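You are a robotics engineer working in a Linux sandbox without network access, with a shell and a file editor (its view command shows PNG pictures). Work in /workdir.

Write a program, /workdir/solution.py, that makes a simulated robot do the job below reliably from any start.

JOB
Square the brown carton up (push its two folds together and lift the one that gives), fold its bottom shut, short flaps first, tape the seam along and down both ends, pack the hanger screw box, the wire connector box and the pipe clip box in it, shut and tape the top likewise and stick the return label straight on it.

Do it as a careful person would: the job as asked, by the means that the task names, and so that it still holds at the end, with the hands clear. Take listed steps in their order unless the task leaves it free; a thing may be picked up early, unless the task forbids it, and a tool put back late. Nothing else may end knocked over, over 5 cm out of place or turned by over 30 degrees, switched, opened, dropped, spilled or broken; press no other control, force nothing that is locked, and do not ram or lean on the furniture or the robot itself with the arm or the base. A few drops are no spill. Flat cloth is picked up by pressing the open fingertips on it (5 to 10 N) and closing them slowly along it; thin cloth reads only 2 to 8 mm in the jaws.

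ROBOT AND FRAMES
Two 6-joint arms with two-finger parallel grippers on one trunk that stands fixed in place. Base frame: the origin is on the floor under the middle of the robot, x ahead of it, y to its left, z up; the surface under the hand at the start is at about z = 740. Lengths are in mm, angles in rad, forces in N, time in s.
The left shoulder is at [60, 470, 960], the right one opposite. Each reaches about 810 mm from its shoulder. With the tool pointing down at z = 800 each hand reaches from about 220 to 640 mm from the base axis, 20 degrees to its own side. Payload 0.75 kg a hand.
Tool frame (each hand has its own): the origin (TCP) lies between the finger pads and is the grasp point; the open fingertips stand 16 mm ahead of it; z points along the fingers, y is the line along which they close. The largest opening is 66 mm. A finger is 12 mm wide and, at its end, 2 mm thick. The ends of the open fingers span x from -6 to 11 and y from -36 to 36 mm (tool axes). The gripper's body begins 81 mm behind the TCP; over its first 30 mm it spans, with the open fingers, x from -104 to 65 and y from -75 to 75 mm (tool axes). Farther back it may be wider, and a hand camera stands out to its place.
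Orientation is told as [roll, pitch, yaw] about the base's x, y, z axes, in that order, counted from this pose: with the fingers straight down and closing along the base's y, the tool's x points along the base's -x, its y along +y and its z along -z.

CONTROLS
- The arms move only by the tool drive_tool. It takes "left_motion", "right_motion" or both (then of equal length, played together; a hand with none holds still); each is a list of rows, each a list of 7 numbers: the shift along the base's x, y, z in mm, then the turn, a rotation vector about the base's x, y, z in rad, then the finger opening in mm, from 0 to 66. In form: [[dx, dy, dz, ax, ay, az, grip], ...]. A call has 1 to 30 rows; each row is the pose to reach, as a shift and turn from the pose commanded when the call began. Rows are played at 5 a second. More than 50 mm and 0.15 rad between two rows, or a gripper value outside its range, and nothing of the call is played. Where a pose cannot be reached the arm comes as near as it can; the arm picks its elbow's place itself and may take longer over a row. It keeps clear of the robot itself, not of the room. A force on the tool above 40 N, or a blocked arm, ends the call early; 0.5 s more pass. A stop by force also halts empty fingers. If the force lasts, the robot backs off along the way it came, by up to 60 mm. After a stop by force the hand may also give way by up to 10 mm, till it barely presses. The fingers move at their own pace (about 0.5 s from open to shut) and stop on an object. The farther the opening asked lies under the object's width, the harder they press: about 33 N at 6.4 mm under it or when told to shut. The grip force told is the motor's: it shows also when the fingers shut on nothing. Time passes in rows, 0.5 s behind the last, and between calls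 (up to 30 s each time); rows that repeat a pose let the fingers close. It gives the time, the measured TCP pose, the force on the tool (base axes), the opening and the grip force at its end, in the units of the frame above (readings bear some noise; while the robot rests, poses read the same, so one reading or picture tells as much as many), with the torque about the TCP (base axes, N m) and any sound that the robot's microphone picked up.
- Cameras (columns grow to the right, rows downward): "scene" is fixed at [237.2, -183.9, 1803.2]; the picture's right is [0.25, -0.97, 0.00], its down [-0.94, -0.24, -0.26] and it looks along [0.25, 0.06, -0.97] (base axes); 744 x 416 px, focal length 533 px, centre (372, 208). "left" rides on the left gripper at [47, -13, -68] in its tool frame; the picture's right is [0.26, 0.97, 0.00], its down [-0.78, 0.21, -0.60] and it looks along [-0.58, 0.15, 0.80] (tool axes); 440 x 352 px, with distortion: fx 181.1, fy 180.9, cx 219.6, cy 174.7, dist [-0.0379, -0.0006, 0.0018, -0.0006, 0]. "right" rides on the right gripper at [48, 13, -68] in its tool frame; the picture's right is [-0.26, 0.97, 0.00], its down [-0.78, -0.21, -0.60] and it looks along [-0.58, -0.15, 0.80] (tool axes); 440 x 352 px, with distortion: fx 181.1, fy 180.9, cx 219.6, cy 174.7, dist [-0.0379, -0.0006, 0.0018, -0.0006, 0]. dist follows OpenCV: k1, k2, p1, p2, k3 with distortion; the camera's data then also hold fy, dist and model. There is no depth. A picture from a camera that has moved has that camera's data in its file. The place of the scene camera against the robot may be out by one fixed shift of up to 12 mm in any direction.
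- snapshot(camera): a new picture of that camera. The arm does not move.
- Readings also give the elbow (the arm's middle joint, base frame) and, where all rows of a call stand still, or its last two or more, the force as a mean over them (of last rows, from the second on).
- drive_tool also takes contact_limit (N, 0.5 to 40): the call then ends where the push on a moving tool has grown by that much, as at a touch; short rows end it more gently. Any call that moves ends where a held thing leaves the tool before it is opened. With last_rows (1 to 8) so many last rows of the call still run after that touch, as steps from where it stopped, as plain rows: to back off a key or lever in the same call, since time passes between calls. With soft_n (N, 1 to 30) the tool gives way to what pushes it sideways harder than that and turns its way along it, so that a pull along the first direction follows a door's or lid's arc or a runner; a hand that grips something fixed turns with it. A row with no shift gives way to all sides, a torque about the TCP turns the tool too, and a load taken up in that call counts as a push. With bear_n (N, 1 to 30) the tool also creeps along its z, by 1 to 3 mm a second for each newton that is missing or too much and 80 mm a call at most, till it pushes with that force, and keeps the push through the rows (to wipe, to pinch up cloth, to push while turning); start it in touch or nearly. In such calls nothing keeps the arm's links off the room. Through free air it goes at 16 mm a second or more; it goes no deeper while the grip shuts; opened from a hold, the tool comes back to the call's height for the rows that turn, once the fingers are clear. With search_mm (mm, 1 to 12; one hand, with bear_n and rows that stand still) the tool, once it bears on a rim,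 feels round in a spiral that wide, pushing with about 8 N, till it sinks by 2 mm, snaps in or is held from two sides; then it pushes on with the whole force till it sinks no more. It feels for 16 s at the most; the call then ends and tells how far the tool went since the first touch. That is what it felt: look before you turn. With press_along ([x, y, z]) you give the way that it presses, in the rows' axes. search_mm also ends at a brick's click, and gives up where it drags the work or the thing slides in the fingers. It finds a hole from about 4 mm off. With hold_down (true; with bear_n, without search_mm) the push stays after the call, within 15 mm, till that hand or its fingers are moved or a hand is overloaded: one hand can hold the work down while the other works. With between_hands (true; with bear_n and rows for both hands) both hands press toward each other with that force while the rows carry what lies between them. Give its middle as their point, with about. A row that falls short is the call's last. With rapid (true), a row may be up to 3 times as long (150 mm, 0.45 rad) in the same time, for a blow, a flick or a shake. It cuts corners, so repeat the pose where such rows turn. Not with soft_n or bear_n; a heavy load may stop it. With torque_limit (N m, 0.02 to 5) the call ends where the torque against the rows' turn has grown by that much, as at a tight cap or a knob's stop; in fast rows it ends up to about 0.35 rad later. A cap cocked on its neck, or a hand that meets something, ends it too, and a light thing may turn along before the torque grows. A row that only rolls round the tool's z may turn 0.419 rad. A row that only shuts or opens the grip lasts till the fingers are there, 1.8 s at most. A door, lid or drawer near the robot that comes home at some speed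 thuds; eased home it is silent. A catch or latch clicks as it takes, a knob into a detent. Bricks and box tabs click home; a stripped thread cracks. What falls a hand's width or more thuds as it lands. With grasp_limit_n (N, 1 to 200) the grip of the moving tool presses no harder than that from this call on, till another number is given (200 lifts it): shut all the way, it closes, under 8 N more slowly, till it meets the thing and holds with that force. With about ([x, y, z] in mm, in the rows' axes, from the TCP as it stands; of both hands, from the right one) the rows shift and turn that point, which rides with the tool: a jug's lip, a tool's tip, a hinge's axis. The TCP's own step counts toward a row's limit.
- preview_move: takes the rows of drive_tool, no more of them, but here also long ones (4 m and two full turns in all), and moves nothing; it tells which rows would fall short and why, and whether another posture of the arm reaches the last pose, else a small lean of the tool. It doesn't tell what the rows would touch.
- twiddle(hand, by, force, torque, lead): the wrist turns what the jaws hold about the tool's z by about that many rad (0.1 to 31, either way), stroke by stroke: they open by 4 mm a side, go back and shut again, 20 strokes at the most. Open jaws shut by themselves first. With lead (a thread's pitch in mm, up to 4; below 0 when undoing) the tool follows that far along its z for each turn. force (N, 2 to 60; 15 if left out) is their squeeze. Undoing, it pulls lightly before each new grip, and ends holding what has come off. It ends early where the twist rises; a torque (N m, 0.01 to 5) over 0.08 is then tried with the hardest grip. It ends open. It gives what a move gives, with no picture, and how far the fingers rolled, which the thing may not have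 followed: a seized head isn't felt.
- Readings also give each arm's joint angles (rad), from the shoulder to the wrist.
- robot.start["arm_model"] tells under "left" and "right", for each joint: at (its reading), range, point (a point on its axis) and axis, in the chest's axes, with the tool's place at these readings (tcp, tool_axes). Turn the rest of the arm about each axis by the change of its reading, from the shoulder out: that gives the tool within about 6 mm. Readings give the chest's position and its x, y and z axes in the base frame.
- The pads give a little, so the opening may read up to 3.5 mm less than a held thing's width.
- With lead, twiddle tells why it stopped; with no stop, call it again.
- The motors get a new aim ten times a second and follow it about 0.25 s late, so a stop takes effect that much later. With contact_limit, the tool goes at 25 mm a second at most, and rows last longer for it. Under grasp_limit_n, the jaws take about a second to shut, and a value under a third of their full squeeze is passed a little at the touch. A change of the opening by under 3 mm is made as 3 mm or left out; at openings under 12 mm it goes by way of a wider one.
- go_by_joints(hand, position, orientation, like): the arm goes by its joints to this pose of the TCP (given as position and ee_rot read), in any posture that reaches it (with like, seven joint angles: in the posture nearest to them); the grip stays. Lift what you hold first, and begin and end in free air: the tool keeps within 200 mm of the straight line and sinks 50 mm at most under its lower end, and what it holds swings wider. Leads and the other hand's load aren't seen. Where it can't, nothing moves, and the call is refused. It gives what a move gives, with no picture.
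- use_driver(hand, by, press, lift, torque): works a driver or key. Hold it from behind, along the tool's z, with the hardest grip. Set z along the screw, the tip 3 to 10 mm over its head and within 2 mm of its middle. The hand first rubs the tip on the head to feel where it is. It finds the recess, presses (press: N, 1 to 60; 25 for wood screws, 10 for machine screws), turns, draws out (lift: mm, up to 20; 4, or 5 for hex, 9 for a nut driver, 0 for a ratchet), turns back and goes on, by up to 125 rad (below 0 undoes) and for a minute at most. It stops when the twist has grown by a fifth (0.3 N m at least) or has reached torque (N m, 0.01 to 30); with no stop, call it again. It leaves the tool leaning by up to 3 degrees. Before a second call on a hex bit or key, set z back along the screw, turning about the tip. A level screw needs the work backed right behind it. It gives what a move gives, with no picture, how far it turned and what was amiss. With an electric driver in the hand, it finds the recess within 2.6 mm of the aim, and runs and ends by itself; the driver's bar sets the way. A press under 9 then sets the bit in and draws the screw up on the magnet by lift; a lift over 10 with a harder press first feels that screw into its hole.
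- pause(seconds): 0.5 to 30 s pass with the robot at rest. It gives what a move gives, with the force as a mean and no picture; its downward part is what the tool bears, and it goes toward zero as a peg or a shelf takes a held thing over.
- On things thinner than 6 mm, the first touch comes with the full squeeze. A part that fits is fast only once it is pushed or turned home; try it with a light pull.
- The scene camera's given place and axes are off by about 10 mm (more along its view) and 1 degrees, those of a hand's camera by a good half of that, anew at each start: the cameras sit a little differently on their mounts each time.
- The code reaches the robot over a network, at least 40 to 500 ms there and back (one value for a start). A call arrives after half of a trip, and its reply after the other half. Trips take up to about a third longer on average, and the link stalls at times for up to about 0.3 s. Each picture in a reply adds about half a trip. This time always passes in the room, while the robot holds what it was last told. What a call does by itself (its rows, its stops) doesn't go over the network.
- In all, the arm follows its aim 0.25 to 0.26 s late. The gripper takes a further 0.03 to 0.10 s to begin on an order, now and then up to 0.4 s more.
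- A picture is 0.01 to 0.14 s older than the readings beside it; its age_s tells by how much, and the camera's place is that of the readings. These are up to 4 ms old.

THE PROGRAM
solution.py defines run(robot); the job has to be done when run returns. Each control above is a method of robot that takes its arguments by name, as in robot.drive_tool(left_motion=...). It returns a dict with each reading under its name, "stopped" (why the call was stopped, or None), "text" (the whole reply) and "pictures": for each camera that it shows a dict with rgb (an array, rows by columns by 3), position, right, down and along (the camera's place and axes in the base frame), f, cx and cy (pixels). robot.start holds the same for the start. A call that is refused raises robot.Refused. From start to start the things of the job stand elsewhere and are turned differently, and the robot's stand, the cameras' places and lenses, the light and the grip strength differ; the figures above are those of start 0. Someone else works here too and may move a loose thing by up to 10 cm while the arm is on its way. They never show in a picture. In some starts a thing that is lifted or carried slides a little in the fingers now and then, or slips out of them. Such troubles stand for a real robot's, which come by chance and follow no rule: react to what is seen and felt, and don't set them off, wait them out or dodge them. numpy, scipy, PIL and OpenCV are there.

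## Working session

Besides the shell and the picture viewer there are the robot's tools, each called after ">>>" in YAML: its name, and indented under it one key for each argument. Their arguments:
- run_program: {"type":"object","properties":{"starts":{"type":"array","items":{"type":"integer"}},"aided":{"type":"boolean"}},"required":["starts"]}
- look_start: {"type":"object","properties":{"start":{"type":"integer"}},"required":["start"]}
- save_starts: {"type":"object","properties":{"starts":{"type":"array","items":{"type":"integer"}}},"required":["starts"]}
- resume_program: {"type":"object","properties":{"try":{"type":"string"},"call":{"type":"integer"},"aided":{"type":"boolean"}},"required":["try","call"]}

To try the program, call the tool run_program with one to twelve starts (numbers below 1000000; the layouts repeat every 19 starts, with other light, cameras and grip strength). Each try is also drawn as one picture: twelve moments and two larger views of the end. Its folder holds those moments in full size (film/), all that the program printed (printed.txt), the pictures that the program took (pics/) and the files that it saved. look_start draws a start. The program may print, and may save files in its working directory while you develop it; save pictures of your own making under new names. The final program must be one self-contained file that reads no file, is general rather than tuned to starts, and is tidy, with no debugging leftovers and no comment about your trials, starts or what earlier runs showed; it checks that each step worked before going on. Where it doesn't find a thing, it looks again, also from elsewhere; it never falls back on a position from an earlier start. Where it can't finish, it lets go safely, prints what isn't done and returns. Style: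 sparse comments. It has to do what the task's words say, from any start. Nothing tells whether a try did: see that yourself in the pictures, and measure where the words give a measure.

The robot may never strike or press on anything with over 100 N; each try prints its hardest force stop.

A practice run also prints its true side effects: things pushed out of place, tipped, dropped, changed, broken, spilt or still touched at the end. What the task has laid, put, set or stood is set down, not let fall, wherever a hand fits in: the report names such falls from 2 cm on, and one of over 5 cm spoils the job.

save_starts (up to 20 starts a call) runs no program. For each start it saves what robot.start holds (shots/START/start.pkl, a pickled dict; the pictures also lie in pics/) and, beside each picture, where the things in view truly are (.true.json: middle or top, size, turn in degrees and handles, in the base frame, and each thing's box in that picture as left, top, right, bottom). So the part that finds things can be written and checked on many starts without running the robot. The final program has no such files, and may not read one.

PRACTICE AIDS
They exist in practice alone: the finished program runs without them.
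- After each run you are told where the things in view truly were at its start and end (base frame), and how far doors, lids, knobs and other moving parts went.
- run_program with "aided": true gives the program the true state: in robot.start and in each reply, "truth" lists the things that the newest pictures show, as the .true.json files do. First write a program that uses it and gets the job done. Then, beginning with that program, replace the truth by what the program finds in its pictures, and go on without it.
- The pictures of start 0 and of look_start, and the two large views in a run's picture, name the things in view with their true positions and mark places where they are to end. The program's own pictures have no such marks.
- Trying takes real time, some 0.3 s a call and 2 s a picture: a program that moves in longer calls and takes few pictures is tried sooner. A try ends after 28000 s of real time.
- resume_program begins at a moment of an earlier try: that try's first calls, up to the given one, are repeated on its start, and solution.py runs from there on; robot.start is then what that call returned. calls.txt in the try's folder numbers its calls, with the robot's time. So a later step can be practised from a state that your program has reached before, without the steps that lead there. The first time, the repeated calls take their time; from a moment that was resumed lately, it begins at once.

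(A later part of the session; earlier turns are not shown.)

```bash
cd /workdir; sed -n 420,760p src/d_steps.py
```

```text
            wrist = abs(q).max() + 40 * max(0, abs(q).max() - 2.75) + 4 * abs(np.diff(q)).max() + (not roll) * style[0] / 70
            return wrist + .1 * max(0, 35 - gap) + .4 * max(0, 20 - gap) + 3 * style[1]

        def span():
            return norm(self.tip('left') - self.tip('right'))

        def squeeze(ways, force=10, **options):
            done = self.go(ways, bear_n=force * (1 if self.boxes else 1.5), between_hands=True, **options)
            if span() < LENGTH - 25:
                raise Failed('the carton slipped from the hands')
            return done

        def follow(stations, step):
            for _ in range(3):
                ways = {h: [grasp(h, base[h], *station) for station in stations] for h in HANDS}
                if squeeze(ways, step=step):
                    return
                stations = stations[np.argmin([row_count(self.cmd['left'], pose, 5, .03) for pose in ways['left']]):]

        # Until it is taped the carton shears between two points, so open fingers lie along its walls; they also steer it best.
        loose = roll < 180
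        twists = [a for a in range(0, 360, 15) if not loose or abs(sin(a - roll)) < .55] if roll else [0, 180]
        base = {h: min(itertools.product(twists, (False, roll != 90)), key=lambda style: strain(h, style)) for h in HANDS}
        log('base', base)
        self.jaws.update(left=60 * loose, right=60 * loose)
        first = {h: grasp(h, base[h], hold.c - 5 * Z * (not loose), hold.az, 0, 24 + 6 * loose) for h in HANDS}
        self.travel({h: [grasp(h, base[h], hold.c + 150 * Z, hold.az, 0, 60), grasp(h, base[h], hold.c + 30 * Z, hold.az, 0, 35)]
                     for h in HANDS})
        self.go(first, step=15)
        self.settle(first, 5)
        self.go({h: (self.cmd[h][0] - SIDE[h] * 20 * hold.e, self.cmd[h][1]) for h in HANDS}, step=6)
        for _ in range(4):
            before = span()
            squeeze(dict(self.cmd), rest=7)
            if before - span() < 2:
                break
        log('span', span(), [hold.local(self.tip(h)) for h in HANDS])
        for h in HANDS:
            self.cmd[h] = grasp(h, base[h], hold.c, hold.az, 0)[0], self.cmd[h][1]
        if roll:
            follow([(spot + 10 * Z, hold.az, 0), (spot + 25 * Z, hold.az, 0)], 6)
            # A stretched arm trails as it rises, which would shear the open carton.
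            for height in np.linspace(spot[2] + 45, top, 3) if loose else ():
                squeeze({h: (self.cmd[h][0] + np.clip(height + 5 * SIDE[h] - self.tip(h)[2], 0, 55) * Z, self.cmd[h][1]) for h in HANDS}, step=9)
            follow(over[loose:], 9)
            self.flaps = dict.fromkeys(FLAPS, 0)
        self.carton = place
        follow(down if roll else [(goal.c + 8 * Z, goal.az, 1)], 10)
        along = -np.mean([goal.local(self.tip(h))[0] for h in HANDS])
        drop = np.mean([self.tip(h)[2] for h in HANDS]) - goal.c[2] + 6
        squeeze({h: [(self.cmd[h][0] + along * goal.e - t * drop * Z, self.cmd[h][1]) for t in (.3, 1)] for h in HANDS}, 8, step=6)
        for _ in range(2):
            k = self.see_standing(hidden=True)
            if norm(k.c - place.c) < 10 and abs(k.az - place.az) < 4 or max(abs(k.local(self.tip(h))[1]) for h in HANDS) > 40:
                break
            squeeze({h: (self.cmd[h][0] + place.at(SIDE[h] * LENGTH / 2) - k.at(SIDE[h] * LENGTH / 2), self.cmd[h][1])
                     for h in HANDS}, 8, step=5)
        squeeze(dict(self.cmd), 3, rest=3)
        # The lag of each arm is let out first, or the hand that leaves last would push the carton on.
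        rest = {h: (level(self.pose(h)[0], self.cmd[h][0][2]), self.cmd[h][1]) for h in HANDS}
        self.go({h: [(p, R), (p + SIDE[h] * 50 * goal.e, R)] for h, (p, R) in rest.items()}, step=10)
        self.withdraw(**{h: SIDE[h] * 20 * goal.e + 160 * Z for h in HANDS})

    def place_for(self, height):
        place = plan_place(STAGES['bottom' if height == ON_FLAPS else 'top'], self.obstacles(), self.edges, self.carton)[1]
        return Thing(level(place.c, height), place.az)

    def stand_up(self):
        if self.carton.c[2] != ON_FLAPS:
            self.square()
            k, place = self.carton, self.place_for(ON_FLAPS)
            self.carry(Thing(k.at(-103 / np.tan(np.radians(self.wall_angle)), -17, 103), k.az), Thing(place.at(0, 18, 17), place.az), 90, place)
        self.see_standing()

    def turn_over(self):
        if self.carton.c[2] != ON_BOTTOM:
            k, place = self.see_standing(), self.place_for(ON_BOTTOM)
            self.carry(Thing(k.at(z=-18), k.az), Thing(place.at(z=18), place.az), 180, place)
        self.see_standing()

    def slide(self, place):
        k, up = self.carton, 30 if self.carton.c[2] == ON_BOTTOM else 17
        place = Thing(level(place.c, k.c[2]), place.az)
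        self.carry(Thing(k.at(z=up), k.az), Thing(place.at(z=up), place.az), 0, place)
        log('SLIDE from', I(k.c), round(k.az), 'to', I(place.c), place.az)
        return self.see_standing()

    def line_up(self, *free):
        """Look at the standing carton and slide it back if it has left its place."""
        def excess(k):
            scene = STAGES['bottom' if k.c[2] == ON_FLAPS else 'top'], self.obstacles(), self.edges, k
            return place_costs(*scene, level(k.c, 0)[None], k.az)[0] - plan_place(*scene)[0] + (k.az - place.az) ** 2

        k = self.see_standing(*free)
        place = self.place_for(k.c[2])
        log('excess', excess(k), I(place.c), place.az)
        if excess(k) > self.tolerated + 250:
            k = self.slide(place)
            self.tolerated = min(excess(k), 300)
        return k

    # ---- flaps

    def fold_short(self):
        """Fold both short flaps far in, as they spring back; one that lands on the boxes stays under the right hand."""
        k, angles = self.carton, dict(self.flaps)
        packed = k.c[2] == ON_BOTTOM
        self.jaws.update(left=56, right=26 if packed else 56)

        def at(h, a):
            a = max(a, angles[h] - 25)
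            if packed and h == 'right':
                return tip_at(flap_point(k, h, 56, min(a, 96), 42, 4), aim(k.az, 48))
            R = aim(k.az + 90 + 90 * SIDE[h], np.interp(a, (85, 160), (27, -3)), 180)
            return tip_at(flap_point(k, h, np.interp(a, (60, 135), (62, 48)), a, 8 * packed, 4), R)

        first = {h: at(h, -90) for h in HANDS}
        self.travel({h: (level(p + SIDE[h] * 45 * k.e, k.c[2] + 165), R) for h, (p, R) in first.items()})
        self.go(first)
        self.settle(first, 3)
        stations = [a for a in (-8, 0, 8, 16, 26, 38, 52, 68, 84, 102, 120, 138, 155, 168) if a > min(angles[h] for h in HANDS) - 20]
        self.track({h: [at(h, a) for a in stations] for h in HANDS}, step=6)
        if packed:
            self.sync('right')
            self.press('right', 18, hold_down=True)
        self.wait(1)
        done = HANDS[:1] if packed else HANDS
        self.go({h: [at(h, 130), at(h, 95), at(h, 70)] for h in done}, step=14)
        self.withdraw(**{h: 70 * Z + SIDE[h] * 50 * k.e for h in done})
        self.flaps.update(left=95, right=95)
        self.see_standing(*done)
        if packed and self.tip('right')[2] > k.c[2] + 70:
            self.flaps['right'] = 55
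        if min(self.flaps[h] for h in HANDS) < 82:
            raise Failed('a short flap stands up')

    def pinch_flap(self, flap):
        """Anchor the carton by a standing flap."""
        self.jaws['right'] = 66
        p, R = tip_at(flap_point(self.carton, flap, 62, self.flaps[flap], 10, 0), aim(self.carton.az, 28))
        self.travel({'right': (p + 70 * Z, R)})
        self.land('right', p, R)
        self.grip('right', 0)
        if p[0] > self.edges[0]:
            self.press('right', 8, tries=1, hold_down=True)

    def swing_flap(self, flap, along=68):
        """Push a long flap round its crease with the left fingertips and hold it down."""
        k, start = self.carton, self.flaps[flap]
        inward = k.f if flap == 'front' else -k.f
        R = aim(k.az + (180 if flap == 'front' else 192), 45)
        hinge = flap_point(k, flap, 0, 0, along, 0)

        def at(a):
            return hinge + np.interp(a, (10, 45, 90), (68, 61, 52)) * (sin(a) * inward + cos(a) * Z)

        self.jaws['left'] = 0
        p = tip_at(at(start - 25) if start > 0 else hinge + (FLAP * sin(start) - 29) * inward + 62 * cos(start) * Z, R)[0]
        self.travel({'left': within_reach('left', level(p, hinge[2] + 135), R)})
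        self.land('left', p, R)
        for a in [a for a in (-15, 0, 14, 28, 42, 56, 70) if a > start - 10]:
            lead = (self.cmd['left'][0] - self.pose('left')[0]) @ inward
            if lead > 48:
                raise Failed(f'the {flap} flap is stuck')
            slack = max(0, lead - np.interp(a, (42, 70), (45, 12)))
            self.shift('left', at(a) - self.tip('left') - slack * inward, step=6)
            log('    ', a, (self.tip('left') - hinge) @ np.stack([inward, Z], 1), lead)
        self.shift('left', at(86) + (68 - along) * k.e - self.tip('left'), step=8)
        self.press('left', 13, hold_down=True)
        log('    flap down', self.tip('left')[2] - hinge[2])
        if not -15 < self.tip('left')[2] - hinge[2] < 22:
            raise Failed(f'the {flap} flap would not go down')
        self.flaps[flap] = 90

    def hold_flap(self, flap):
        """The stiffer right arm holds the carton by a folded long flap."""
        k = self.carton
        self.jaws['right'] = 36
        p, R = tip_at(k.at(8, 46 if flap == 'back' else -46, 56), aim(k.az, 26, 0 if flap == 'back' else 180))
        self.travel({'right': within_reach('right', p + (115 if flap == 'back' else 80) * Z, R)})
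        self.land('right', p + 12 * Z, R)
        self.press('right', 14, hold_down=True)

    def straddle(self, side):
        """Spread the left fingers over the seam, which frees the right hand; too low, a finger would catch in it."""
        k, low = self.carton, self.tip('left')[2]
        self.sync('left')
        for rise in 16, 7, 7, 7, 7:
            if self.tip('left')[2] < low + 7:
                self.shift('left', rise * Z)
        self.jaws['left'] = 66
        self.shift('left', level(k.at(68, 8 * side) - self.tip('left'), 0), step=15, rest=3)
        for _ in range(3):
            across = k.local(self.tip('left'))[1]
            if abs(across) > 5:
                self.shift('left', -across * k.f, step=10)
        log('    straddle', self.tip('left')[2] - low)
        self.press('left', 10, hold_down=True)
        self.withdraw(right=100 * Z - 60 * k.e)
        if abs(self.see_standing('front', 'back', hidden=True).local(self.tip('left'))[1]) > 24:
            raise Failed('the fingers are beside the seam')

    def shut(self):
        """Fold all flaps, the short ones first; the left hand ends across the seam."""
        k = self.carton
        packed = k.c[2] == ON_BOTTOM
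        first, last = ('front', 'back') if packed else ('back', 'front')
        if self.flaps[first] < 40:
            if packed or min(self.flaps[h] for h in HANDS) < 88:
                self.fold_short()
                self.mark('long')
            if not packed:
                self.pinch_flap(last)
            self.swing_flap(first, -15 if packed else 68)
            self.sync('right')
            self.grip('right', 26 if packed else 66)
            self.shift('right', 65 * Z, step=20)
            self.see_standing(hidden=True)
            self.hold_flap(first)
            self.sync('left')
            self.shift('left', 130 * Z + 20 * k.e)
        else:
            self.hold_flap(first)
        self.swing_flap(last)
        self.straddle(-1 if packed else 1)
        if min(self.flaps.values()) < 76:
            raise Failed('a long flap stands up')

    def seal(self):
        """Shut the upper flaps and tape them, or do what is missing of that."""
        if self.carton.c[2] == ON_BOTTOM and self.flaps['front'] < 40:
            self.flaps['right'] = min(self.flaps['right'], 55)
        self.line_up(*(FLAPS[2:] if min(self.flaps[h] for h in HANDS) > 82 else HANDS))
        bare = HANDS
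        if min(self.flaps.values()) < 76:
            self.shut()
        else:
            bare = self.bare_halves()
            if 'right' in bare:
                self.hold_carton('left')
        if bare:
            self.mark('tape')
            self.tape(bare)
            self.mark('check')
            self.tapings += 1
            if self.bare_halves():
                if self.tapings < 4:
                    raise Failed('some of the seam is bare')
                print('Some of the seam may still be bare.')
        self.tapings = 0

    # ---- packing

    def spread_flap(self):
        """Bend the far flap outward, so that it lets the hand in."""
        k = self.line_up('back')
        if self.flaps['back'] < -12:
            return
        self.jaws['left'] = 0
        self.pinch_flap('front')

        def at(a):
            return tip_at(flap_point(k, 'back', 54, a, 55, -5), aim(k.az + 180 + np.interp(a, (-60, 0), (22, 5)), 35))

        p, R = at(25)
        self.travel({'left': [(p + 80 * Z + 60 * k.e, R), (p + 60 * Z, R)]})
        self.land('left', p, R)
        self.track({'left': [at(a) for a in (5, -12, -28, -42, -52, -60)]}, step=7)
        self.wait(1)
        self.go({'left': [at(-35), (at(-35)[0] + 110 * Z + 60 * k.e, at(-35)[1])]}, step=20)
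        self.sync('right')
        self.grip('right', 66)
        self.shift('right', 80 * Z, step=20)
        self.home()
        self.flaps['back'] = -18
        self.see_standing('back')
        if self.flaps['back'] > -8:
            raise Failed('the far flap sprang back')

    def pack_box(self, name):
        plan = PACKING[name]
        self.places['top'] = self.line_up()
        height = self.pick_box('left', name, 10)
        if not height and Thing(self.carton.c, self.carton.az, (LENGTH, WIDTH, WALL)).distance(self.boxes[name].c) == 0:
            print(f'The {name} has slipped into the carton.')
            del self.boxes[name]
            return self.home('left')
        if not height:
            self.park(name)
            height = self.pick_box('left', name, 10)
        if not height:
            raise Failed(f'the {name} is awkward to take')
        self.lift('left', ON_BOTTOM + 230 - self.cmd['left'][0][2])
        self.check_load()
        k = self.see_standing(hidden=True)
        R = aim(k.az + 180, plan['tilt'])
        floor = TABLE + 2 * CARD + plan['on'] + height

        def at(e, f, z):
            return within_reach('left', level(k.at(e - plan['ahead'], f), z), R)

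        e, top = plan['e'] + plan['slide'], ON_BOTTOM + 200
        self.travel({'left': [at(e / 2 + 110, 18, top + 30), at(e / 2, 18, top)]})
        stations = [(e / 2, 18, top - 100), (e / 2, 11, floor + 65), (e, 4, floor + 50), (e, 4, floor + 12)]
        for station in stations + [(plan['e'], 4, floor + 10)] * (plan['slide'] > 0):
            self.shift('left', at(*station)[0] - self.pose('left')[0], step=20)
            self.check_load()
            log('   at', k.local(self.pose('left')[0]), k.local(at(*station)[0]))
        self.shift('left', (floor - 3 - self.pose('left')[0][2]) * Z, step=7)
        self.check_load()
        log('   set down', self.pose('left')[0][2] - floor)
        if self.pose('left')[0][2] > floor + 18:
            raise Failed(f'the {name} does not go down')
        self.grip('left', 66)
        del self.load['left']
        self.go({'left': [at(e / 2, 10, floor + 75), at(e / 2, 18, top)]}, step=22)
        del self.boxes[name]
        self.home('left')

    # ---- taping

    def hover_over_gun(self):
        """Bring the open fingers over the handle, which the hand's camera finds from close by."""
        for _ in range(3):
            gun = self.gun
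            self.jaws['right'] = 56
            self.travel({'right': (gun.at(-100, 17, 160), aim(gun.az, 0))})
            self.gun = find_gun(self.view('right')) or self.see_gun()
            if norm(self.gun.c - gun.c) < 25 and abs(self.gun.az - gun.az) < 15:
                return self.gun
        raise Failed('the tape gun keeps moving')

    def grip_gun(self, along):
        self.land('right', self.gun.at(along, 17, 42), aim(self.gun.az, 0))
        self.grip('right', 0)
        if not self.holds('right'):
            raise Failed('the fingers missed the tape gun')

    def take_gun(self):
        """Lift the gun by its handle and let it swing down under the fingertips."""
        left = self.gun
```

```bash
cd /workdir; sed -n 760,1100p src/d_steps.py; cat src/e_run.py
```

```text
        left = self.gun
        gun = self.hover_over_gun()
        if not self.gun_place or (norm(gun.c - left.c) > 30 and not self.gun_lost):
            self.gun_place = gun
        self.grip_gun(-100)
        self.load['right'], self.gun_lost = 'tape gun', True
        p, R = gun.at(-100, 17, 42), aim(gun.az, 0)
        self.go({'right': [within_reach('right', p + a * gun.e + b * Z, R, 555) for a, b in ((20, 100), (70, 200), (50, 320))]}, step=20)
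        self.check_load()
        self.travel({'right': within_reach('right', level(p + 30 * gun.e, TABLE + 360), aim(gun.az, LEAN['right'] + 3), 555)})
        self.let_hang('right', LEVER['right'] - ROLLER_AT[0])

    def let_hang(self, hand, along, *cameras):
        """Ease the grip, so that the gun hangs about plumb, and see how it does."""
        self.check_load()
        self.grip(hand, 0, 10, 8)
        self.grip(hand, 0, 200, 5)
        self.check_load()
        down = self.pose(hand)[1].T @ -Z
        self.held = vec(np.degrees(np.arctan2(down[0], down[2])), along, 0, 10 * SIDE[hand])
        self.see_held_gun(hand, hand, 'scene', *cameras)

    def gun_pose(self, hand, place, slope):
        """Tool pose for a place (along, across, up) of the roller; along and the handle point to the hand's side."""
        k = self.carton
        lean = np.degrees(np.arctan2(self.nose[0], self.nose[2] - TIP))
        if hand == 'left' and slope > 25:
            lean = min(lean, 18)
        for less in range(0, 40, 2):
            R = turn(k.f, SIDE[hand] * (slope - 90)) @ aim(k.az - 90, lean - less)
            pose = within_reach(hand, k.at(SIDE[hand] * place[0], *place[1:]) - R @ self.nose, R)
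            roll, bend = joints(hand, *pose)[3:5] * (-SIDE[hand], 1)
            if -1 < roll < 2.7 and (bend > .55 or bend * np.sin(roll) > .2):
                break
        return pose

    def roller(self, hand, pose=None):
        p, R = pose or self.pose(hand)
        return self.carton.local(p + R @ self.nose) * (SIDE[hand], 1, 1)

    def lay_strip(self, hand):
        """From the middle of the seam to the hand's own end and down that wall."""
        k, off = self.carton, np.zeros(3)

        def roll(*stations, step=8):
            self.sounds.clear()
            self.go({hand: [self.gun_pose(hand, off + (along, 0, up), slope) for along, up, slope in stations]}, step=step)
            self.gst((stations[-1], self.sounds), hand)
            self.check_load()
            return ' '.join(self.sounds)

        def hover(along, up, slope):
            for _ in range(3):
                self.see_held_gun(hand, 'scene')
                miss = (along, 0, up) - self.roller(hand)
                if abs(miss[1]) < 5 and norm(miss) < 10:
                    break
                off[:] = self.roller(hand, self.cmd[hand]) - self.roller(hand)
                roll((along, up, slope), step=14)
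            log('off', off, self.nose)

        roll((120, 160, 45), (-12, 150, 18), step=28)
        hover(-12, 100, 18)
        up = next((up for up in range(60, -25, -10) if 'rip' in roll((-12, up, 18))), None)
        if up is None:
            raise Failed('the tape does not take')
        up, deepest = up - 23 - 4 * self.tapings, up - 42
        roll((-12, up, 18))
        for again in True, False:
            heard = ''
            for along, slope in (20, 18), (52, 18), (84, 16), (114, 14):
                up = max(deepest, up - 4 * (along == 84) - 6 * ('rip' not in heard and along > 20))
                heard = roll((along, up, slope), step=10)
                off[1] -= .5 * self.roller(hand)[1]
                if again and 'snap' in heard and along > 20:
                    # The strip broke off where the roller bore too lightly.
                    up = max(deepest, up - 6)
                    roll((along, up + 55, 18), (0, up + 55, 18), (0, up, 18), step=12)
                    break
            else:
                break
        roll((152, up, 9), step=5)
        # Off the edge the roller drops, and against the wall it swerves away from the robot.
        off[1] -= self.roller(hand)[1] + 5
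        up += 30 - self.roller(hand)[2]
        self.press(HANDS[hand == 'left'], 24, tries=1, hold_down=True)
        roll((141, up, 4))
        inward = -SIDE[hand] * k.e
        for force in vec(4, 7) + (k.c[2] == ON_BOTTOM) + self.tapings:
            self.sounds.clear()
            self.press(hand, force, inward, tries=1)
            self.gst(((0,), self.sounds), hand)
            for height in 46, 28, 10:
                _, across, up = self.roller(hand)
                self.shift(hand, (height - up) * Z - .6 * across * k.f, step=6, bear_n=force, press_along=list(inward))
                self.gst(((height,), self.sounds), hand)
            if 'rip' in ' '.join(self.sounds).split('snap')[0]:
                break
        along, off[1], up = self.roller(hand, self.cmd[hand]) - off * (1, 0, 1)
        roll((along - 6, up + 10, 30), (along - 12, up + 25, 60), step=14)
        roll((190, 70, 65), (245, 140, 70), step=20)

    def pass_gun(self, giver, taker):
        """Hand the hanging gun over above the carton."""
        tips = {h: vec(270, -110, self.carton.c[2] + 105 + LEVER[h]) for h in HANDS}
        R = {'left': aim(-90, 80), 'right': aim(90, LEAN['right'] + 3)}
        back = R[taker][:, 2] * -1
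        self.jaws[taker] = 66
        self.travel({giver: tip_at(tips[giver] + 30 * Z, R[giver]),
                     taker: tip_at(tips[taker] + 60 * back + SIDE[taker] * 130 * Y, R[taker])})
        self.settle({giver: tip_at(tips[giver], R[giver])}, 5)
        self.let_hang(giver, self.held[1], *{'right'} - {giver})
        if giver == 'right':
            self.handle_seat = self.see_handle()
        deeper = 11
        for last in False, False, True:
            origin, axes = hanging_gun(giver, self.pose(giver), *self.held)
            goal = origin + (ROLLER_AT[0] - LEVER[taker]) * axes[:, 0] - (13 * back if taker == 'left' else 3 * back - deeper * Y)
            self.shift(taker, goal + 50 * back - self.tip(taker), step=20)
            self.settle({taker: tip_at(goal + 45 * back, R[taker])}, 2.5)
            self.shift(taker, goal - self.tip(taker), step=10)
            self.settle({taker: tip_at(goal, R[taker])}, 3)
            self.grip(taker, 0)
            self.gpose(taker)
            if 18 < self.opening(taker) < 27:
                short = self.see_handle() - self.handle_seat if taker == 'right' else 0
                log('   short', short)
                if short < 6 or last:
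                    break
                deeper += min(short, 12)
            self.grip(taker, 66)
            self.shift(taker, 60 * back, step=20)
            self.see_held_gun(giver, 'right', 'scene')
        else:
            raise Failed('the tape gun could not be handed over')
        self.grip(giver, 66)
        self.load, self.held[1] = {taker: 'tape gun'}, LEVER[taker] - ROLLER_AT[0]
        self.shift(giver, -50 * R[giver][:, 2] + SIDE[giver] * 90 * Y, step=20)
        self.gpose(taker)
        self.check_load()

    def hold_carton(self, hand):
        k = self.carton
        self.jaws[hand] = 66
        p, R = tip_at(k.at(SIDE[hand] * 85, 0, 56), aim(k.az + 90 + 90 * SIDE[hand], 45))
        self.travel({hand: (p + 80 * Z + SIDE[hand] * 30 * k.e, R)})
        self.land(hand, p + 14 * Z, R)
        self.press(hand, 12, hold_down=True)

    def let_go(self, hand):
        self.sync(hand)
        self.shift(hand, 90 * Z + SIDE[hand] * 90 * self.carton.e)

    def put_gun_back(self):
        """Set the gun's head down, lower its handle toward the robot and push it straight."""
        if 'left' in self.load:
            self.pass_gun('left', 'right')
            self.home('left')
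        self.mark('back')
        gun = self.gun = self.gun_place
        self.let_hang('right', self.held[1])
        radius = ROLLER_AT[0] + self.held[1] + 4
        head = gun.at(145, 17, 29)

        def at(slope, lean):
            return within_reach('right', *tip_at(head + radius * (sin(slope) * Z - cos(slope) * gun.e), aim(gun.az, lean)))

        p, R = at(66, 55)
        self.travel({'right': [(level(p, self.cmd['right'][0][2]), aim(gun.az, 28)), (p + 90 * Z, R)]})
        self.go({'right': (p + 15 * Z, R)}, step=10)
        self.grip('right', 0, 15, 4)
        self.go({'right': [at(52, 35), at(38, 15), at(24, 0), at(10, 0)]}, step=14)
        self.shift('right', at(0, 0)[0] - 3 * Z - self.pose('right')[0], step=6)
        self.grip('right', 56)
        self.load = {}
        self.shift('right', 120 * Z)
        self.slide_gun(gun)
        self.gun_lost = False

    def slide_gun(self, place):
        for again in True, True, False:
            gun = self.hover_over_gun()
            log('   gun off by', gun.c - place.c, gun.az - place.az)
            if not again or (norm(gun.c - place.c) < 22 and abs(gun.az - place.az) < 12):
                break
            self.grip_gun(-55)
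            self.go({'right': (place.at(-55, 17, 55), aim(place.az, 0))}, step=10, swing=.06)
            self.settle({'right': (place.at(-55, 17, 44), aim(place.az, 0))}, 4)
            self.grip('right', 56)
            self.shift('right', 120 * Z)

    def tape(self, bare):
        """Each hand tapes its half of the seam while the other holds the carton; the left one does so already."""
        self.take_gun()
        self.gpose('right')
        if 'right' in bare:
            self.see_standing(hidden=True)
            self.go({'right': self.gun_pose('right', (330, 0, 60), 75)})
            self.mark('strip1')
            self.lay_strip('right')
            self.mark('pass1')
            self.let_go('left')
        if 'left' in bare:
            self.pass_gun('right', 'left')
            self.travel({'left': tip_at(vec(320, 220, self.carton.c[2] + 105 + LEVER['left']), aim(0, LEAN['left'])), 'right': HOME['right']})
            self.let_hang('left', self.held[1])
            self.gpose('left')
            self.mark('strip2')
            self.see_standing('front', 'back', hidden=True)
            if min(self.flaps.values()) < 70:
                raise Failed('the tape does not hold the flaps')
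            self.hold_carton('right')
            self.lay_strip('left')
            self.mark('pass2')
            self.let_go('right')
        else:
            self.home('left')
        self.put_gun_back()
        self.home()

    # ---- the label

    def take_label(self, hand, skew, roll):
        self.jaws[hand] = 30
        p, R = label_grip(self.label, skew, roll, 40)
        self.travel({hand: [(p + 140 * Z, R), (p + 12 * Z, R)]})
        self.settle({hand: (p, R)}, 2, 3)
        label = find_label(self.view('scene'), self.on_table)
        if not label or norm(label.c - self.label.c) > 12:
            raise Failed('the label was moved')
        p, R = label_grip(label, skew, roll)
        self.shift(hand, p - self.pose(hand)[0], step=8)
        self.settle({hand: (p, R)}, 2.5, 1)
        self.grip(hand, 0)
        p, R = self.cmd[hand]
        self.go({hand: [(p - 30 * label.e + 20 * Z, R), (p - 40 * label.e + 125 * Z, R)]}, step=12)
        self.label_hold = hand, turn(Z, -label.az) @ R

    def lay_label(self, hand, grasp):
        """Lower the label's free end on the carton, where the other hand pins it, and slip the fingers out."""
        k, s, other = self.carton, SIDE[hand], HANDS[hand == 'left']
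        az, off = k.az + 90 + 90 * s, np.zeros(3)
        R = turn(Z, az) @ grasp

        def tips(e, up):
            return within_reach(hand, *tip_at(k.at(s * e, LABEL_PLACE, TOP_FACE + up) - off, R))

        self.travel({hand: tips(25, 100)})
        try:
            seen = self.see_standing()
        except Failed:
            seen = k
        if norm(seen.c - k.c) > 10 or abs(seen.az - k.az) > 3:
            k, az, R = seen, az + seen.az - k.az, turn(Z, seen.az - k.az) @ R
            self.go({hand: tips(25, 100)})
        self.carton = k
        for _ in range(3):
            self.settle({hand: tips(25, 78)}, 2.5)
            self.lab('hover')
            held = fit_held_label(self.view('scene'), self.tip(hand), az)
            if held is None:
                self.label_hold = None
                raise Failed('the label is not in the fingers')
            off = held[1] * heading(az - 90)
            if abs(held[2]) < 2.5:
                break
            R = turn(Z, -held[2]) @ R
            self.go({hand: (self.cmd[hand][0] + tips(25, 78)[0] - self.pose(hand)[0], turn(Z, -held[2]) @ self.cmd[hand][1])})
        for e, up in (26, 45), (34, 25), (40, 10):
            self.shift(hand, tips(e, up)[0] - self.pose(hand)[0], step=8)
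            self.lab(up)
        self.jaws[other] = 40
        p, Q = tip_at(k.at(-s * 5, LABEL_PLACE, TOP_FACE), aim(k.az + 90 - 90 * s, 35))
        self.travel({other: (p + 90 * Z - s * 40 * k.e, Q)})
        self.land(other, p + 14 * Z, Q)
        self.press(other, 8, hold_down=True)
        self.lab('pressed')
        self.grip(hand, 14)
        self.label_hold, self.label_laid = None, True
        self.shift(hand, -45 * R[:, 2], step=6)
        self.lab('drawn')
        self.shift(hand, 100 * Z + s * 50 * k.e)
        self.sync(other)
        self.shift(other, 90 * Z)
        self.home()

    def dab_label(self, label):
        """Press the label on all over; wiping would drag the carton along."""
        k = self.carton
        hand = 'right' if k.c[1] < 80 else 'left'
        self.jaws[hand] = 50
        R = aim(k.az + 90 + 90 * SIDE[hand], 30)
        spots = [tip_at(k.at(*label.at(SIDE[hand] * e)), R)[0] for e in (44, 22, 0, -22, -44)]
        self.travel({hand: (spots[0] + 70 * Z, R)})
        self.land(hand, spots[0] + 20 * Z, R)
        for p in spots:
            self.shift(hand, level(p - self.pose(hand)[0], 0), step=12)
            self.press(hand, 7, tries=3)
            self.lab('dab')
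            self.sync(hand)
            self.shift(hand, 28 * Z, step=14)
        self.withdraw(**{hand: 80 * Z})

    def stick_label(self):
        k = self.see_standing()
        if not (self.label_hold or self.label_laid and find_stuck_label(self.view('scene'), k)):
            self.see_label()
            self.home()
            _, hand, skew, roll, place = plan_label(self.label, self.obstacles(), self.edges, k)
            log(hand, skew, roll, place.c, place.az)
            for tolerance in 15, 24, 32:
                if norm(level(place.c - k.c, 0)) > tolerance:
                    k = self.slide(place)
            self.mark('take')
            self.take_label(hand, skew, roll)
            self.mark('lay')
            self.see_standing()
        if self.label_hold:
            self.lay_label(*self.label_hold)
        k = self.see_standing()
        label = find_stuck_label(self.view('scene'), k)
        if not label:
            raise Failed('the label is not on the carton')
        self.dab_label(label)
        label = find_stuck_label(self.view('scene'), self.see_standing())
        if not label:
            raise Failed('the label came off')
        log('label at', label.c, label.az)
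        self.lab('end')
        if abs(label.az) > 8:
            print(f'The label is {abs(label.az):.0f} degrees askew.')

    def steps(self):
        return [('clear the table', self.clear_table), ('square the carton up', self.stand_up), ('shut and tape its bottom', self.seal),
                ('turn it over', self.turn_over), ('open its top', self.spread_flap),
                *[(f'pack the {name}', self.pack_box, name) for name in PACKING],
                ('shut and tape its top', self.seal), ('stick the label on', self.stick_label)]
def run(robot):
    job = Job(robot)
    steps = job.steps()
    for i, (_, *step) in enumerate(steps):
        if not job.persist(*step):
            job.give_up()
            print('Not done: ' + '; '.join(words for words, *_ in steps[i:]) + '.')
            return
    print('The carton is packed, taped and labelled.' + ' The tape gun is not back in its place.' * job.gun_lost)
```

```bash
cd /workdir; cat src/a_base.py src/c_eyes.py
```

```text
"""Erect, tape, pack, shut and label a carton with two arms (mm, degrees, N)."""
import itertools
import math

import cv2
import numpy as np
from scipy.optimize import least_squares

X, Y, Z = np.eye(3)
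HANDS = ('left', 'right')
SIDE = {'left': 1, 'right': -1}
DOWN = np.diag([-1., 1, -1])
TABLE = 740.
TIP, WRIST = 16., 199.7
UPPER, FORE, CRANK = np.hypot(300, 60), 300., np.arctan2(60, 300)
RANGE = np.array([[-3.05, 3.05], [-1.81, 1.22], [.04, 3.1], [-3.05, 3.05], [.1, 2.19], [-3.05, 3.05]])
SHOULDER = {h: np.array([60., 470 * SIDE[h], 960]) for h in HANDS}


class Failed(Exception):
    """A step that did not work out."""


# ---------------------------------------------------------------- geometry

def vec(*a):
    return np.array(a, float)


def norm(v):
    return float(np.linalg.norm(v))


def unit(v):
    return v / np.linalg.norm(v)


def sin(a):
    return np.sin(np.radians(a))


def cos(a):
    return np.cos(np.radians(a))


def wrap(a, period=360):
    return (a + period / 2) % period - period / 2


def heading(a):
    return vec(cos(a), sin(a), 0)


def azimuth(v):
    return np.degrees(np.arctan2(v[1], v[0]))


def level(p, z):
    return vec(p[0], p[1], z)


def rotation(v):
    return cv2.Rodrigues(np.array(v, float))[0]


def turn(axis, a):
    return rotation(axis * np.radians(a))


def rotvec(R):
    v = vec(R[2, 1] - R[1, 2], R[0, 2] - R[2, 0], R[1, 0] - R[0, 1]) / 2
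    s, c = norm(v), (np.trace(R) - 1) / 2
    return v * np.arctan2(s, c) / s if s > 1e-9 else cv2.Rodrigues(R)[0].ravel()


def aim(az, tilt, roll=0):
    """Tool that points down, swung up by tilt toward az; at roll 0 its camera is underneath."""
    return turn(Z, az) @ turn(-Y, tilt) @ DOWN @ turn(Z, roll)


def tip_at(p, R):
    return p - TIP * R[:, 2], R


def joints(hand, p, R):
    """Joint angles for a tool pose; a pose too far away gets the stretched arm."""
    w = p - WRIST * R[:, 2] - SHOULDER[hand]
    d = np.clip(norm(w), 30, UPPER + FORE - .01)
    waist, rise = np.arctan2(w[1], w[0]), np.arctan2(norm(w[:2]), w[2])
    upper = rise - np.arccos((d * d + UPPER ** 2 - FORE ** 2) / (2 * d * UPPER)) - CRANK
    fore = rise + np.arccos((d * d + FORE ** 2 - UPPER ** 2) / (2 * d * FORE))
    M = (rotation(Z * waist) @ rotation(Y * fore)).T @ R
    return vec(waist, upper, fore - upper, np.arctan2(M[1, 2], M[0, 2]),
               np.arccos(np.clip(M[2, 2], -1, 1)), np.arctan2(M[2, 1], -M[2, 0]))


def tool_pose(hand, q):
    p, R = SHOULDER[hand], np.eye(3)
    links = (0 * Z, vec(60, 0, 300), FORE * Z, 0 * Z, 0 * Z, WRIST * Z)
    for axis, link, a in zip((Z, Y, Y, Z, Y, Z), links, q):
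        R = R @ rotation(axis * a)
        p = p + R @ link
    return p, R


def offset_pose(hand, pose, offsets):
    """The pose with every joint turned on by its offset."""
    q = joints(hand, *pose)
    (p0, R0), (p1, R1) = tool_pose(hand, q), tool_pose(hand, q + offsets)
    return pose[0] + p1 - p0, R1 @ R0.T @ pose[1]


def stretch(hand, p, R):
    return norm(p - WRIST * R[:, 2] - SHOULDER[hand])


def reaches(hand, p, R, limit=592):
    q = joints(hand, p, R)
    return stretch(hand, p, R) < limit and np.all(q > RANGE[:, 0] + .06) and np.all(q < RANGE[:, 1] - .06)


def within_reach(hand, p, R, limit=596):
    """The pose, drawn level toward the shoulder as far as the arm needs."""
    w = p - WRIST * R[:, 2] - SHOULDER[hand]
    over = norm(w[:2]) - np.sqrt(max(limit ** 2 - w[2] ** 2, 0))
    return p - max(over, 0) * unit(level(w, 0)), R


def blend(a, b, t):
    return a[0] + t * (b[0] - a[0]), rotation(t * rotvec(b[1] @ a[1].T)) @ a[1]


def row_count(a, b, step, swing):
    return max(1, int(np.ceil(max(norm(b[0] - a[0]) / step, norm(rotvec(b[1] @ a[1].T)) / swing))))


# ---------------------------------------------------------------- moving

HOME = {'left': (vec(290, 470, 1090), DOWN), 'right': (vec(260, -570, 1090), DOWN)}


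class Arms:
    """Keeps track of the commanded poses and turns poses into rows; the joints' offsets are allowed for."""

    def __init__(self, robot):
        self.robot, self.read = robot, robot.start
        self.errors = {h: np.zeros(12) for h in HANDS}
        self.cmd = {h: self.pose(h) for h in HANDS}
        self.jaws = {h: 66. for h in HANDS}
        self.sounds, self.unsure, self.stopped = [], set(), None

    def call(self, control, **args):
        reply = getattr(self.robot, control)(**args)
        if 'left_position' in reply:
            self.read = reply
        if reply.get('heard'):
            self.sounds.append(str(reply['heard']))
        return reply

    def wait(self, seconds):
        self.call('pause', seconds=seconds)

    def as_read(self, hand, pose):
        return offset_pose(hand, pose, -self.errors[hand][:6])

    def as_true(self, hand, pose):
        return offset_pose(hand, pose, self.errors[hand][:6])

    def reading(self, hand):
        r, p, y = self.read[hand + '_ee_rot']
        return vec(*self.read[hand + '_position']), rotation(Z * y) @ rotation(Y * p) @ rotation(X * r) @ DOWN

    def pose(self, hand):
        return self.as_true(hand, self.reading(hand))

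    def tip(self, hand):
        p, R = self.pose(hand)
        return p + TIP * R[:, 2]

    def opening(self, hand):
        return self.read[hand + '_opening']

    def force(self, hand):
        return vec(*self.read[hand + '_ft_force'])

    def sync(self, *hands):
        for h in hands:
            self.cmd[h] = self.pose(h)
            self.unsure.add(h)

    def play(self, paths, **options):
        """Drive through lists of read poses, one a row after the first; False if the robot stopped short."""
        now = {h: path[0] for h, path in paths.items()}
        for i in range(1, max(map(len, paths.values())), 30):
            part = {h: path[i:i + 30] for h, path in paths.items()}
            rows = {h + '_motion': [[*map(float, p - now[h][0]), *map(float, rotvec(R @ now[h][1].T)), float(self.jaws[h])]
                                    for p, R in part[h]] for h in part}
            reply = self.call('drive_tool', **rows, **options)
            self.stopped = reply['stopped']
            if self.stopped or any('out of reach' in key for key in reply):
                self.sync(*part)
                return False
            for h in part:
                p, R = part[h][-1]
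                if 'bear_n' in options and 'between_hands' not in options:
                    d = unit(vec(*options['press_along']))
                    p = p + d * ((self.reading(h)[0] - p) @ d)
                    self.unsure.add(h)
                now[h] = p, R
                self.cmd[h] = self.as_true(h, now[h])
        return True

    def go(self, ways, step=35, swing=.12, rest=0, **options):
        """Straight lines through the given poses of each hand, in step with each other."""
        ways = {h: [self.as_read(h, pose) for pose in [self.cmd[h]] + (way if isinstance(way, list) else [way])]
                for h, way in ways.items()}
        paths = {h: way[:1] for h, way in ways.items()}
        for k in range(1, max(len(way) for way in ways.values())):
            legs = {h: (way[min(k - 1, len(way) - 1)], way[min(k, len(way) - 1)]) for h, way in ways.items()}
            n = max(row_count(*leg, step, swing) for leg in legs.values())
            for h, leg in legs.items():
                paths[h] += [blend(*leg, j / n) for j in range(1, n + 1)]
        return self.play({h: path + path[-1:] * rest for h, path in paths.items()}, **options)

    def shift(self, hand, by, **options):
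        p, R = self.cmd[hand]
        return self.go({hand: within_reach(hand, p + by, R)}, **options)

    def lift(self, hand, height):
        """Up, and in from full stretch, where the elbow's friction would read as a great force."""
        p, R = self.cmd[hand]
        return self.go({hand: within_reach(hand, p + height * Z, R, 562)}, step=20)

    def travel(self, ways):
        """Through free air, evenly in the joints, so that no joint runs into its stop, but never sagging below the straight way."""
        paths = {}
        for h, way in ways.items():
            paths[h], a = [], joints(h, *self.cmd[h])
            wrist = vec(*self.read[h + '_joint angles'][4:]) * (-SIDE[h], 1, -SIDE[h])
            a[3:] = wrist + min((wrap(q - wrist, 2 * np.pi) for q in (a[3:], a[3:] * (1, -1, 1) + (np.pi, 0, np.pi))), key=norm)
            for goal in way if isinstance(way, list) else [way]:
                b = joints(h, *within_reach(h, *goal))
                fine = [tool_pose(h, a + t * (b - a)) for t in np.linspace(0, 1, 13)]
                n = max(row_count(u, v, 44 / 12, .135 / 12) for u, v in zip(fine, fine[1:]))
                for t in np.arange(1, n + 1) / n:
                    p, R = tool_pose(h, a + t * (b - a))
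                    paths[h].append(within_reach(h, level(p, max(p[2], (1 - t) * fine[0][0][2] + t * fine[-1][0][2])), R, 600))
                a = b
        if not self.go(paths, step=49, swing=.148):
            raise Failed('an arm was stopped on its way')

    def home(self, *hands):
        self.travel({h: HOME[h] for h in hands or HANDS})
        for h in self.unsure & set(hands or HANDS):
            self.call('go_by_joints', hand=h, position=list(HOME[h][0]), orientation=[0, 0, 0])
            self.cmd[h] = self.as_true(h, HOME[h])
            self.unsure.remove(h)

    def settle(self, goals, tolerance=2.5, tries=2):
        """Take out the lag of the soft joints."""
        for _ in range(tries):
            off = {h: goal[0] - self.pose(h)[0] for h, goal in goals.items()}
            if max(map(norm, off.values())) < tolerance:
                break
            self.go({h: within_reach(h, self.cmd[h][0] + off[h] * min(1, 30 / (norm(off[h]) + .1)),
                                     goals[h][1] @ self.pose(h)[1].T @ self.cmd[h][1], 603) for h in goals})

    def land(self, hand, p, R):
        """Come down to a pose from above, allowing for the lag that shows on the way."""
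        self.go({hand: within_reach(hand, p + 36 * Z, R)}, step=22)
        for _ in range(2):
            off = p - self.pose(hand)[0]
            if norm(off) > 4:
                self.shift(hand, off, step=12)

    def grip(self, hand, width, force=200, rows=3):
        self.jaws[hand] = width
        self.go({hand: self.cmd[hand]}, rest=rows, grasp_limit_n=force)

    def press(self, hand, force, along=-Z, tries=5, **options):
        """Creep until the tool bears on something with that force."""
        for _ in range(tries):
            before = self.pose(hand)[0]
            self.go({hand: self.cmd[hand]}, rest=9, bear_n=force, press_along=list(map(float, along)), **options)
            if (self.pose(hand)[0] - before) @ along < 2:
                return True
        return False

    def track(self, ways, lead=None, most=.18, **options):
        """Follow poses one call each, leading with the waist by as much as it lags."""
        lead = lead or dict.fromkeys(ways, 0.)
        for poses in zip(*ways.values()):
            goals = dict(zip(ways, poses))
            swung = {h: within_reach(h, SHOULDER[h] + rotation(Z * lead[h]) @ (p - SHOULDER[h]),
                                     rotation(Z * lead[h]) @ R, 602) for h, (p, R) in goals.items()}
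            if not self.go(swung, **options):
                break
            for h, (p, R) in goals.items():
                arm = level(p - SHOULDER[h], 0)
                lead[h] = np.clip(lead[h] + .9 * (p - self.pose(h)[0]) @ np.cross(Z, arm) / (arm @ arm), -most, most)
        return lead
# ---------------------------------------------------------------- looking

# Fingertip places of both hands, then azimuth, tilt and roll, for the pictures that calibrate the cameras.
LOOKS = (((340, 60, 1030), (340, -640, 1025), 0, 12, 0), ((450, 250, 870), (450, -400, 870), 20, 10, 0),
         ((400, 110, 900), (400, -200, 900), 90, 0, 0), ((400, 90, 880), (400, -190, 880), 90, 45, 0),
         ((330, 0, 1000), (330, -200, 1000), 90, 60, 180))


class Eyes(Arms):
    """Finds the things and keeps track of them."""

    def __init__(self, robot):
        super().__init__(robot)
        self.camera = self.edges = None
        self.boxes, self.flaps, self.wall_angle = {}, dict.fromkeys(FLAPS, 0), 2

    def view(self, camera):
        view = View.of(self.call('snapshot', camera=camera)['pictures'][camera])
        if self.camera is None:
            return view
        if camera == 'scene':
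            return view.moved(self.camera[:3], self.camera[3:])
        return view.carried(self.reading(camera), self.pose(camera), self.errors[camera][6:])

    def calibrate(self):
        self.jaws.update(left=66, right=66)
        self.home()
        scene, shots = self.view('scene'), {h: [(self.view(h), self.reading(h))] for h in HANDS}
        for *tips, az, tilt, roll in LOOKS:
            self.travel({h: tip_at(vec(*tip), aim(-SIDE[h] * az, tilt, SIDE[h] * roll)) for h, tip in zip(HANDS, tips)})
            for h in HANDS:
                shots[h].append((self.view(h), self.reading(h)))
        self.home()
        x, y, az, _ = find_flat(scene, scene.blank())[1]
        points, flat = ground(), Thing(Thing((x, y, TABLE), az).at(-83), az, (408, 274, 9))
        points[..., 2] += 9 * (flat.distance(points) == 0)
        self.camera, self.errors = calibrate(scene, shots, points)
        self.cmd = {h: self.as_true(h, self.cmd[h]) for h in HANDS}

    def survey(self):
        if self.camera is None:
            self.calibrate()
        scene = self.view('scene')
        self.edges = self.edges or find_edges(scene, self.look_down(vec(400, 220, TABLE)))
        fit, (x, y, az, _) = find_flat(scene, scene.blank())
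        if fit < LEAST_FIT:
            raise Failed('the carton is not to be seen')
        self.carton, self.empty = Thing((x, y, TABLE + CARD), az), scene.blank()
        self.remember(scene, lying_faces(scene, x, y, az, 2), True)
        self.see_label()
        self.see_boxes(*BOXES)
        self.see_gun()
        self.home()

    def remember(self, scene, faces, first=False):
        """Keep a picture of the table without the carton; later, only lit wood is added to it."""
        old, new = self.empty.tones(1.), scene.tones(1.)
        better = bare_wood(new) & (~bare_wood(old) | (new[0] > old[0] + .06))
        take = (cv2.dilate(scene.paint(faces), disc(5)) == 0) & (better | first)
        self.empty.rgb[take] = scene.rgb[take]

    def on_table(self, p):
        return (p[..., 0] > self.edges[0] - 15) & (p[..., 0] < FAR_LIMIT) & (p[..., 1] < self.edges[1] + 20)

    def look_down(self, spot):
        """A picture of a spot on the table from the nearer hand, which then leaves again."""
        hand, tilt = HANDS[int(spot[1] < -60)], np.interp(spot[0], (380, 620), (0, 25))
        self.jaws[hand] = 66
        self.travel({hand: (level(spot - (20 + 5 * tilt) * X, 1040), aim(0, tilt))})
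        view = self.view(hand)
        self.home(hand)
        return view

    def see_label(self):
        for spot in None, (570, 40), (570, -100):
            self.label = find_label(self.look_down(vec(*spot, TABLE)) if spot else self.view('scene'), self.on_table)
            if self.label:
                self.feeder = Thing(level(self.label.at(14), TABLE), self.label.az, FEEDER)
                return self.label
        raise Failed('the label is not to be seen')

    def box_in(self, view, name, centre, span, others):
        return find_box(view, name, centre, span,
                        lambda p: self.on_table(p) & np.all([t.distance(p) > 12 for t in (self.feeder, *others)], 0))

    def see_boxes(self, *names):
        """Look over the whole table; where glare washes a colour out, a hand looks again from close by."""
        found, view, tried = dict.fromkeys(names, (0, None)), self.view('scene'), []
        sweep = [vec(x, y, TABLE) for x in (320, 500) for y in (-130, 90, 310)]
        while view:
            for name in sorted(names, key=TINTS.get):
                others = [box for other, (share, box) in found.items() if other != name and share > SURE_BOX]
                others += [box for other, box in self.boxes.items() if other not in names]
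                if found[name][0] <= SURE_BOX:
                    found[name] = max(found[name], self.box_in(view, name, vec(450, 80, TABLE), 860, others), key=lambda fit: fit[0])
            unsure = [box.c for share, box in found.values() if share <= SURE_BOX and box]
            spots = [p for p in unsure + sweep if all(norm(p - q) > 70 for q in tried)]
            tried += spots[:1]
            view = spots and min(share for share, _ in found.values()) <= SURE_BOX and self.look_down(spots[0])
        for name, (share, box) in found.items():
            if share < LEAST_BOX:
                raise Failed(f'the {name} is not to be seen')
            self.boxes[name] = box

    def see_box(self, hand, name):
        others = [box for other, box in self.boxes.items() if other != name]
        share, box = self.box_in(self.view(hand), name, self.boxes[name].c, 400, others)
        there = share > (LEAST_BOX if norm(box.c - self.boxes[name].c) < 20 else SURE_BOX)
        if there:
            self.boxes[name] = box
        else:
            self.shift(hand, 100 * Z)
            self.home(hand)
            self.see_boxes(*self.boxes)
        return there

    def see_gun(self):
        self.jaws['right'] = 66
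        for y in -640, -500, -780:
            self.travel({'right': (vec(340, y, 1040), aim(0, 12))})
            gun = find_gun(self.view('right'))
            if gun:
                self.gun = gun
                return gun
        raise Failed('the tape gun is not to be seen')

    def see_held_gun(self, hand, *cameras):
        held = fit_hanging([self.view(camera) for camera in cameras], hand, self.pose(hand), self.held)
        if held is not None:
            self.held = held
        origin, axes = hanging_gun(hand, (0 * Z, np.eye(3)), *self.held)
        self.nose = origin + axes @ ROLLER_AT

    def see_handle(self):
        return handle_distance(self.view('right'), self.pose('right'))

    def see_lying(self, wide=True):
        scene, k = self.view('scene'), self.carton
        fit, x = fit_lying(scene, self.empty, vec(*k.c[:2], k.az, self.wall_angle), wide)
        if fit < LEAST_FIT * (1 if wide else .3):
            raise Failed('the carton is not where it lay')
        self.carton, self.wall_angle = Thing((x[0], x[1], TABLE + CARD), x[2]), max(x[3], 0)
        if wide:
            self.remember(scene, lying_faces(scene, *x))
        return self.carton

    def see_standing(self, *free, hidden=False):
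        scene, k = self.view('scene'), self.carton
        fit, x = fit_standing(scene, self.empty, k.c[2], vec(*k.c[:2], k.az, 0, *self.flaps.values()), free)
        log('fit', round(fit)) if fit < 1.5 * LEAST_FIT else 0
        if fit < LEAST_FIT * (.3 if hidden else 1):
            raise Failed('the carton is not where it stood')
        self.carton = Thing((x[0], x[1], k.c[2]), x[2])
        self.flaps.update({flap: angle for flap, angle in zip(FLAPS, x[4:]) if flap in free})
        self.remember(scene, standing_faces(scene, k.c[2], *x))
        return self.carton

    def bare_halves(self):
        """The hands whose half of the seam, or whose end, lacks tape."""
        k, scene = self.see_standing(), self.view('scene')
        self.jaws.update(left=66, right=66)
        self.travel({h: (k.at(SIDE[h] * 215, 0, 105), aim(k.az + 90 + 90 * SIDE[h], 38)) for h in HANDS})
        bare = [h for h in HANDS if not taped([scene, self.view(h)], k, SIDE[h])]
        self.home()
        return bare
```

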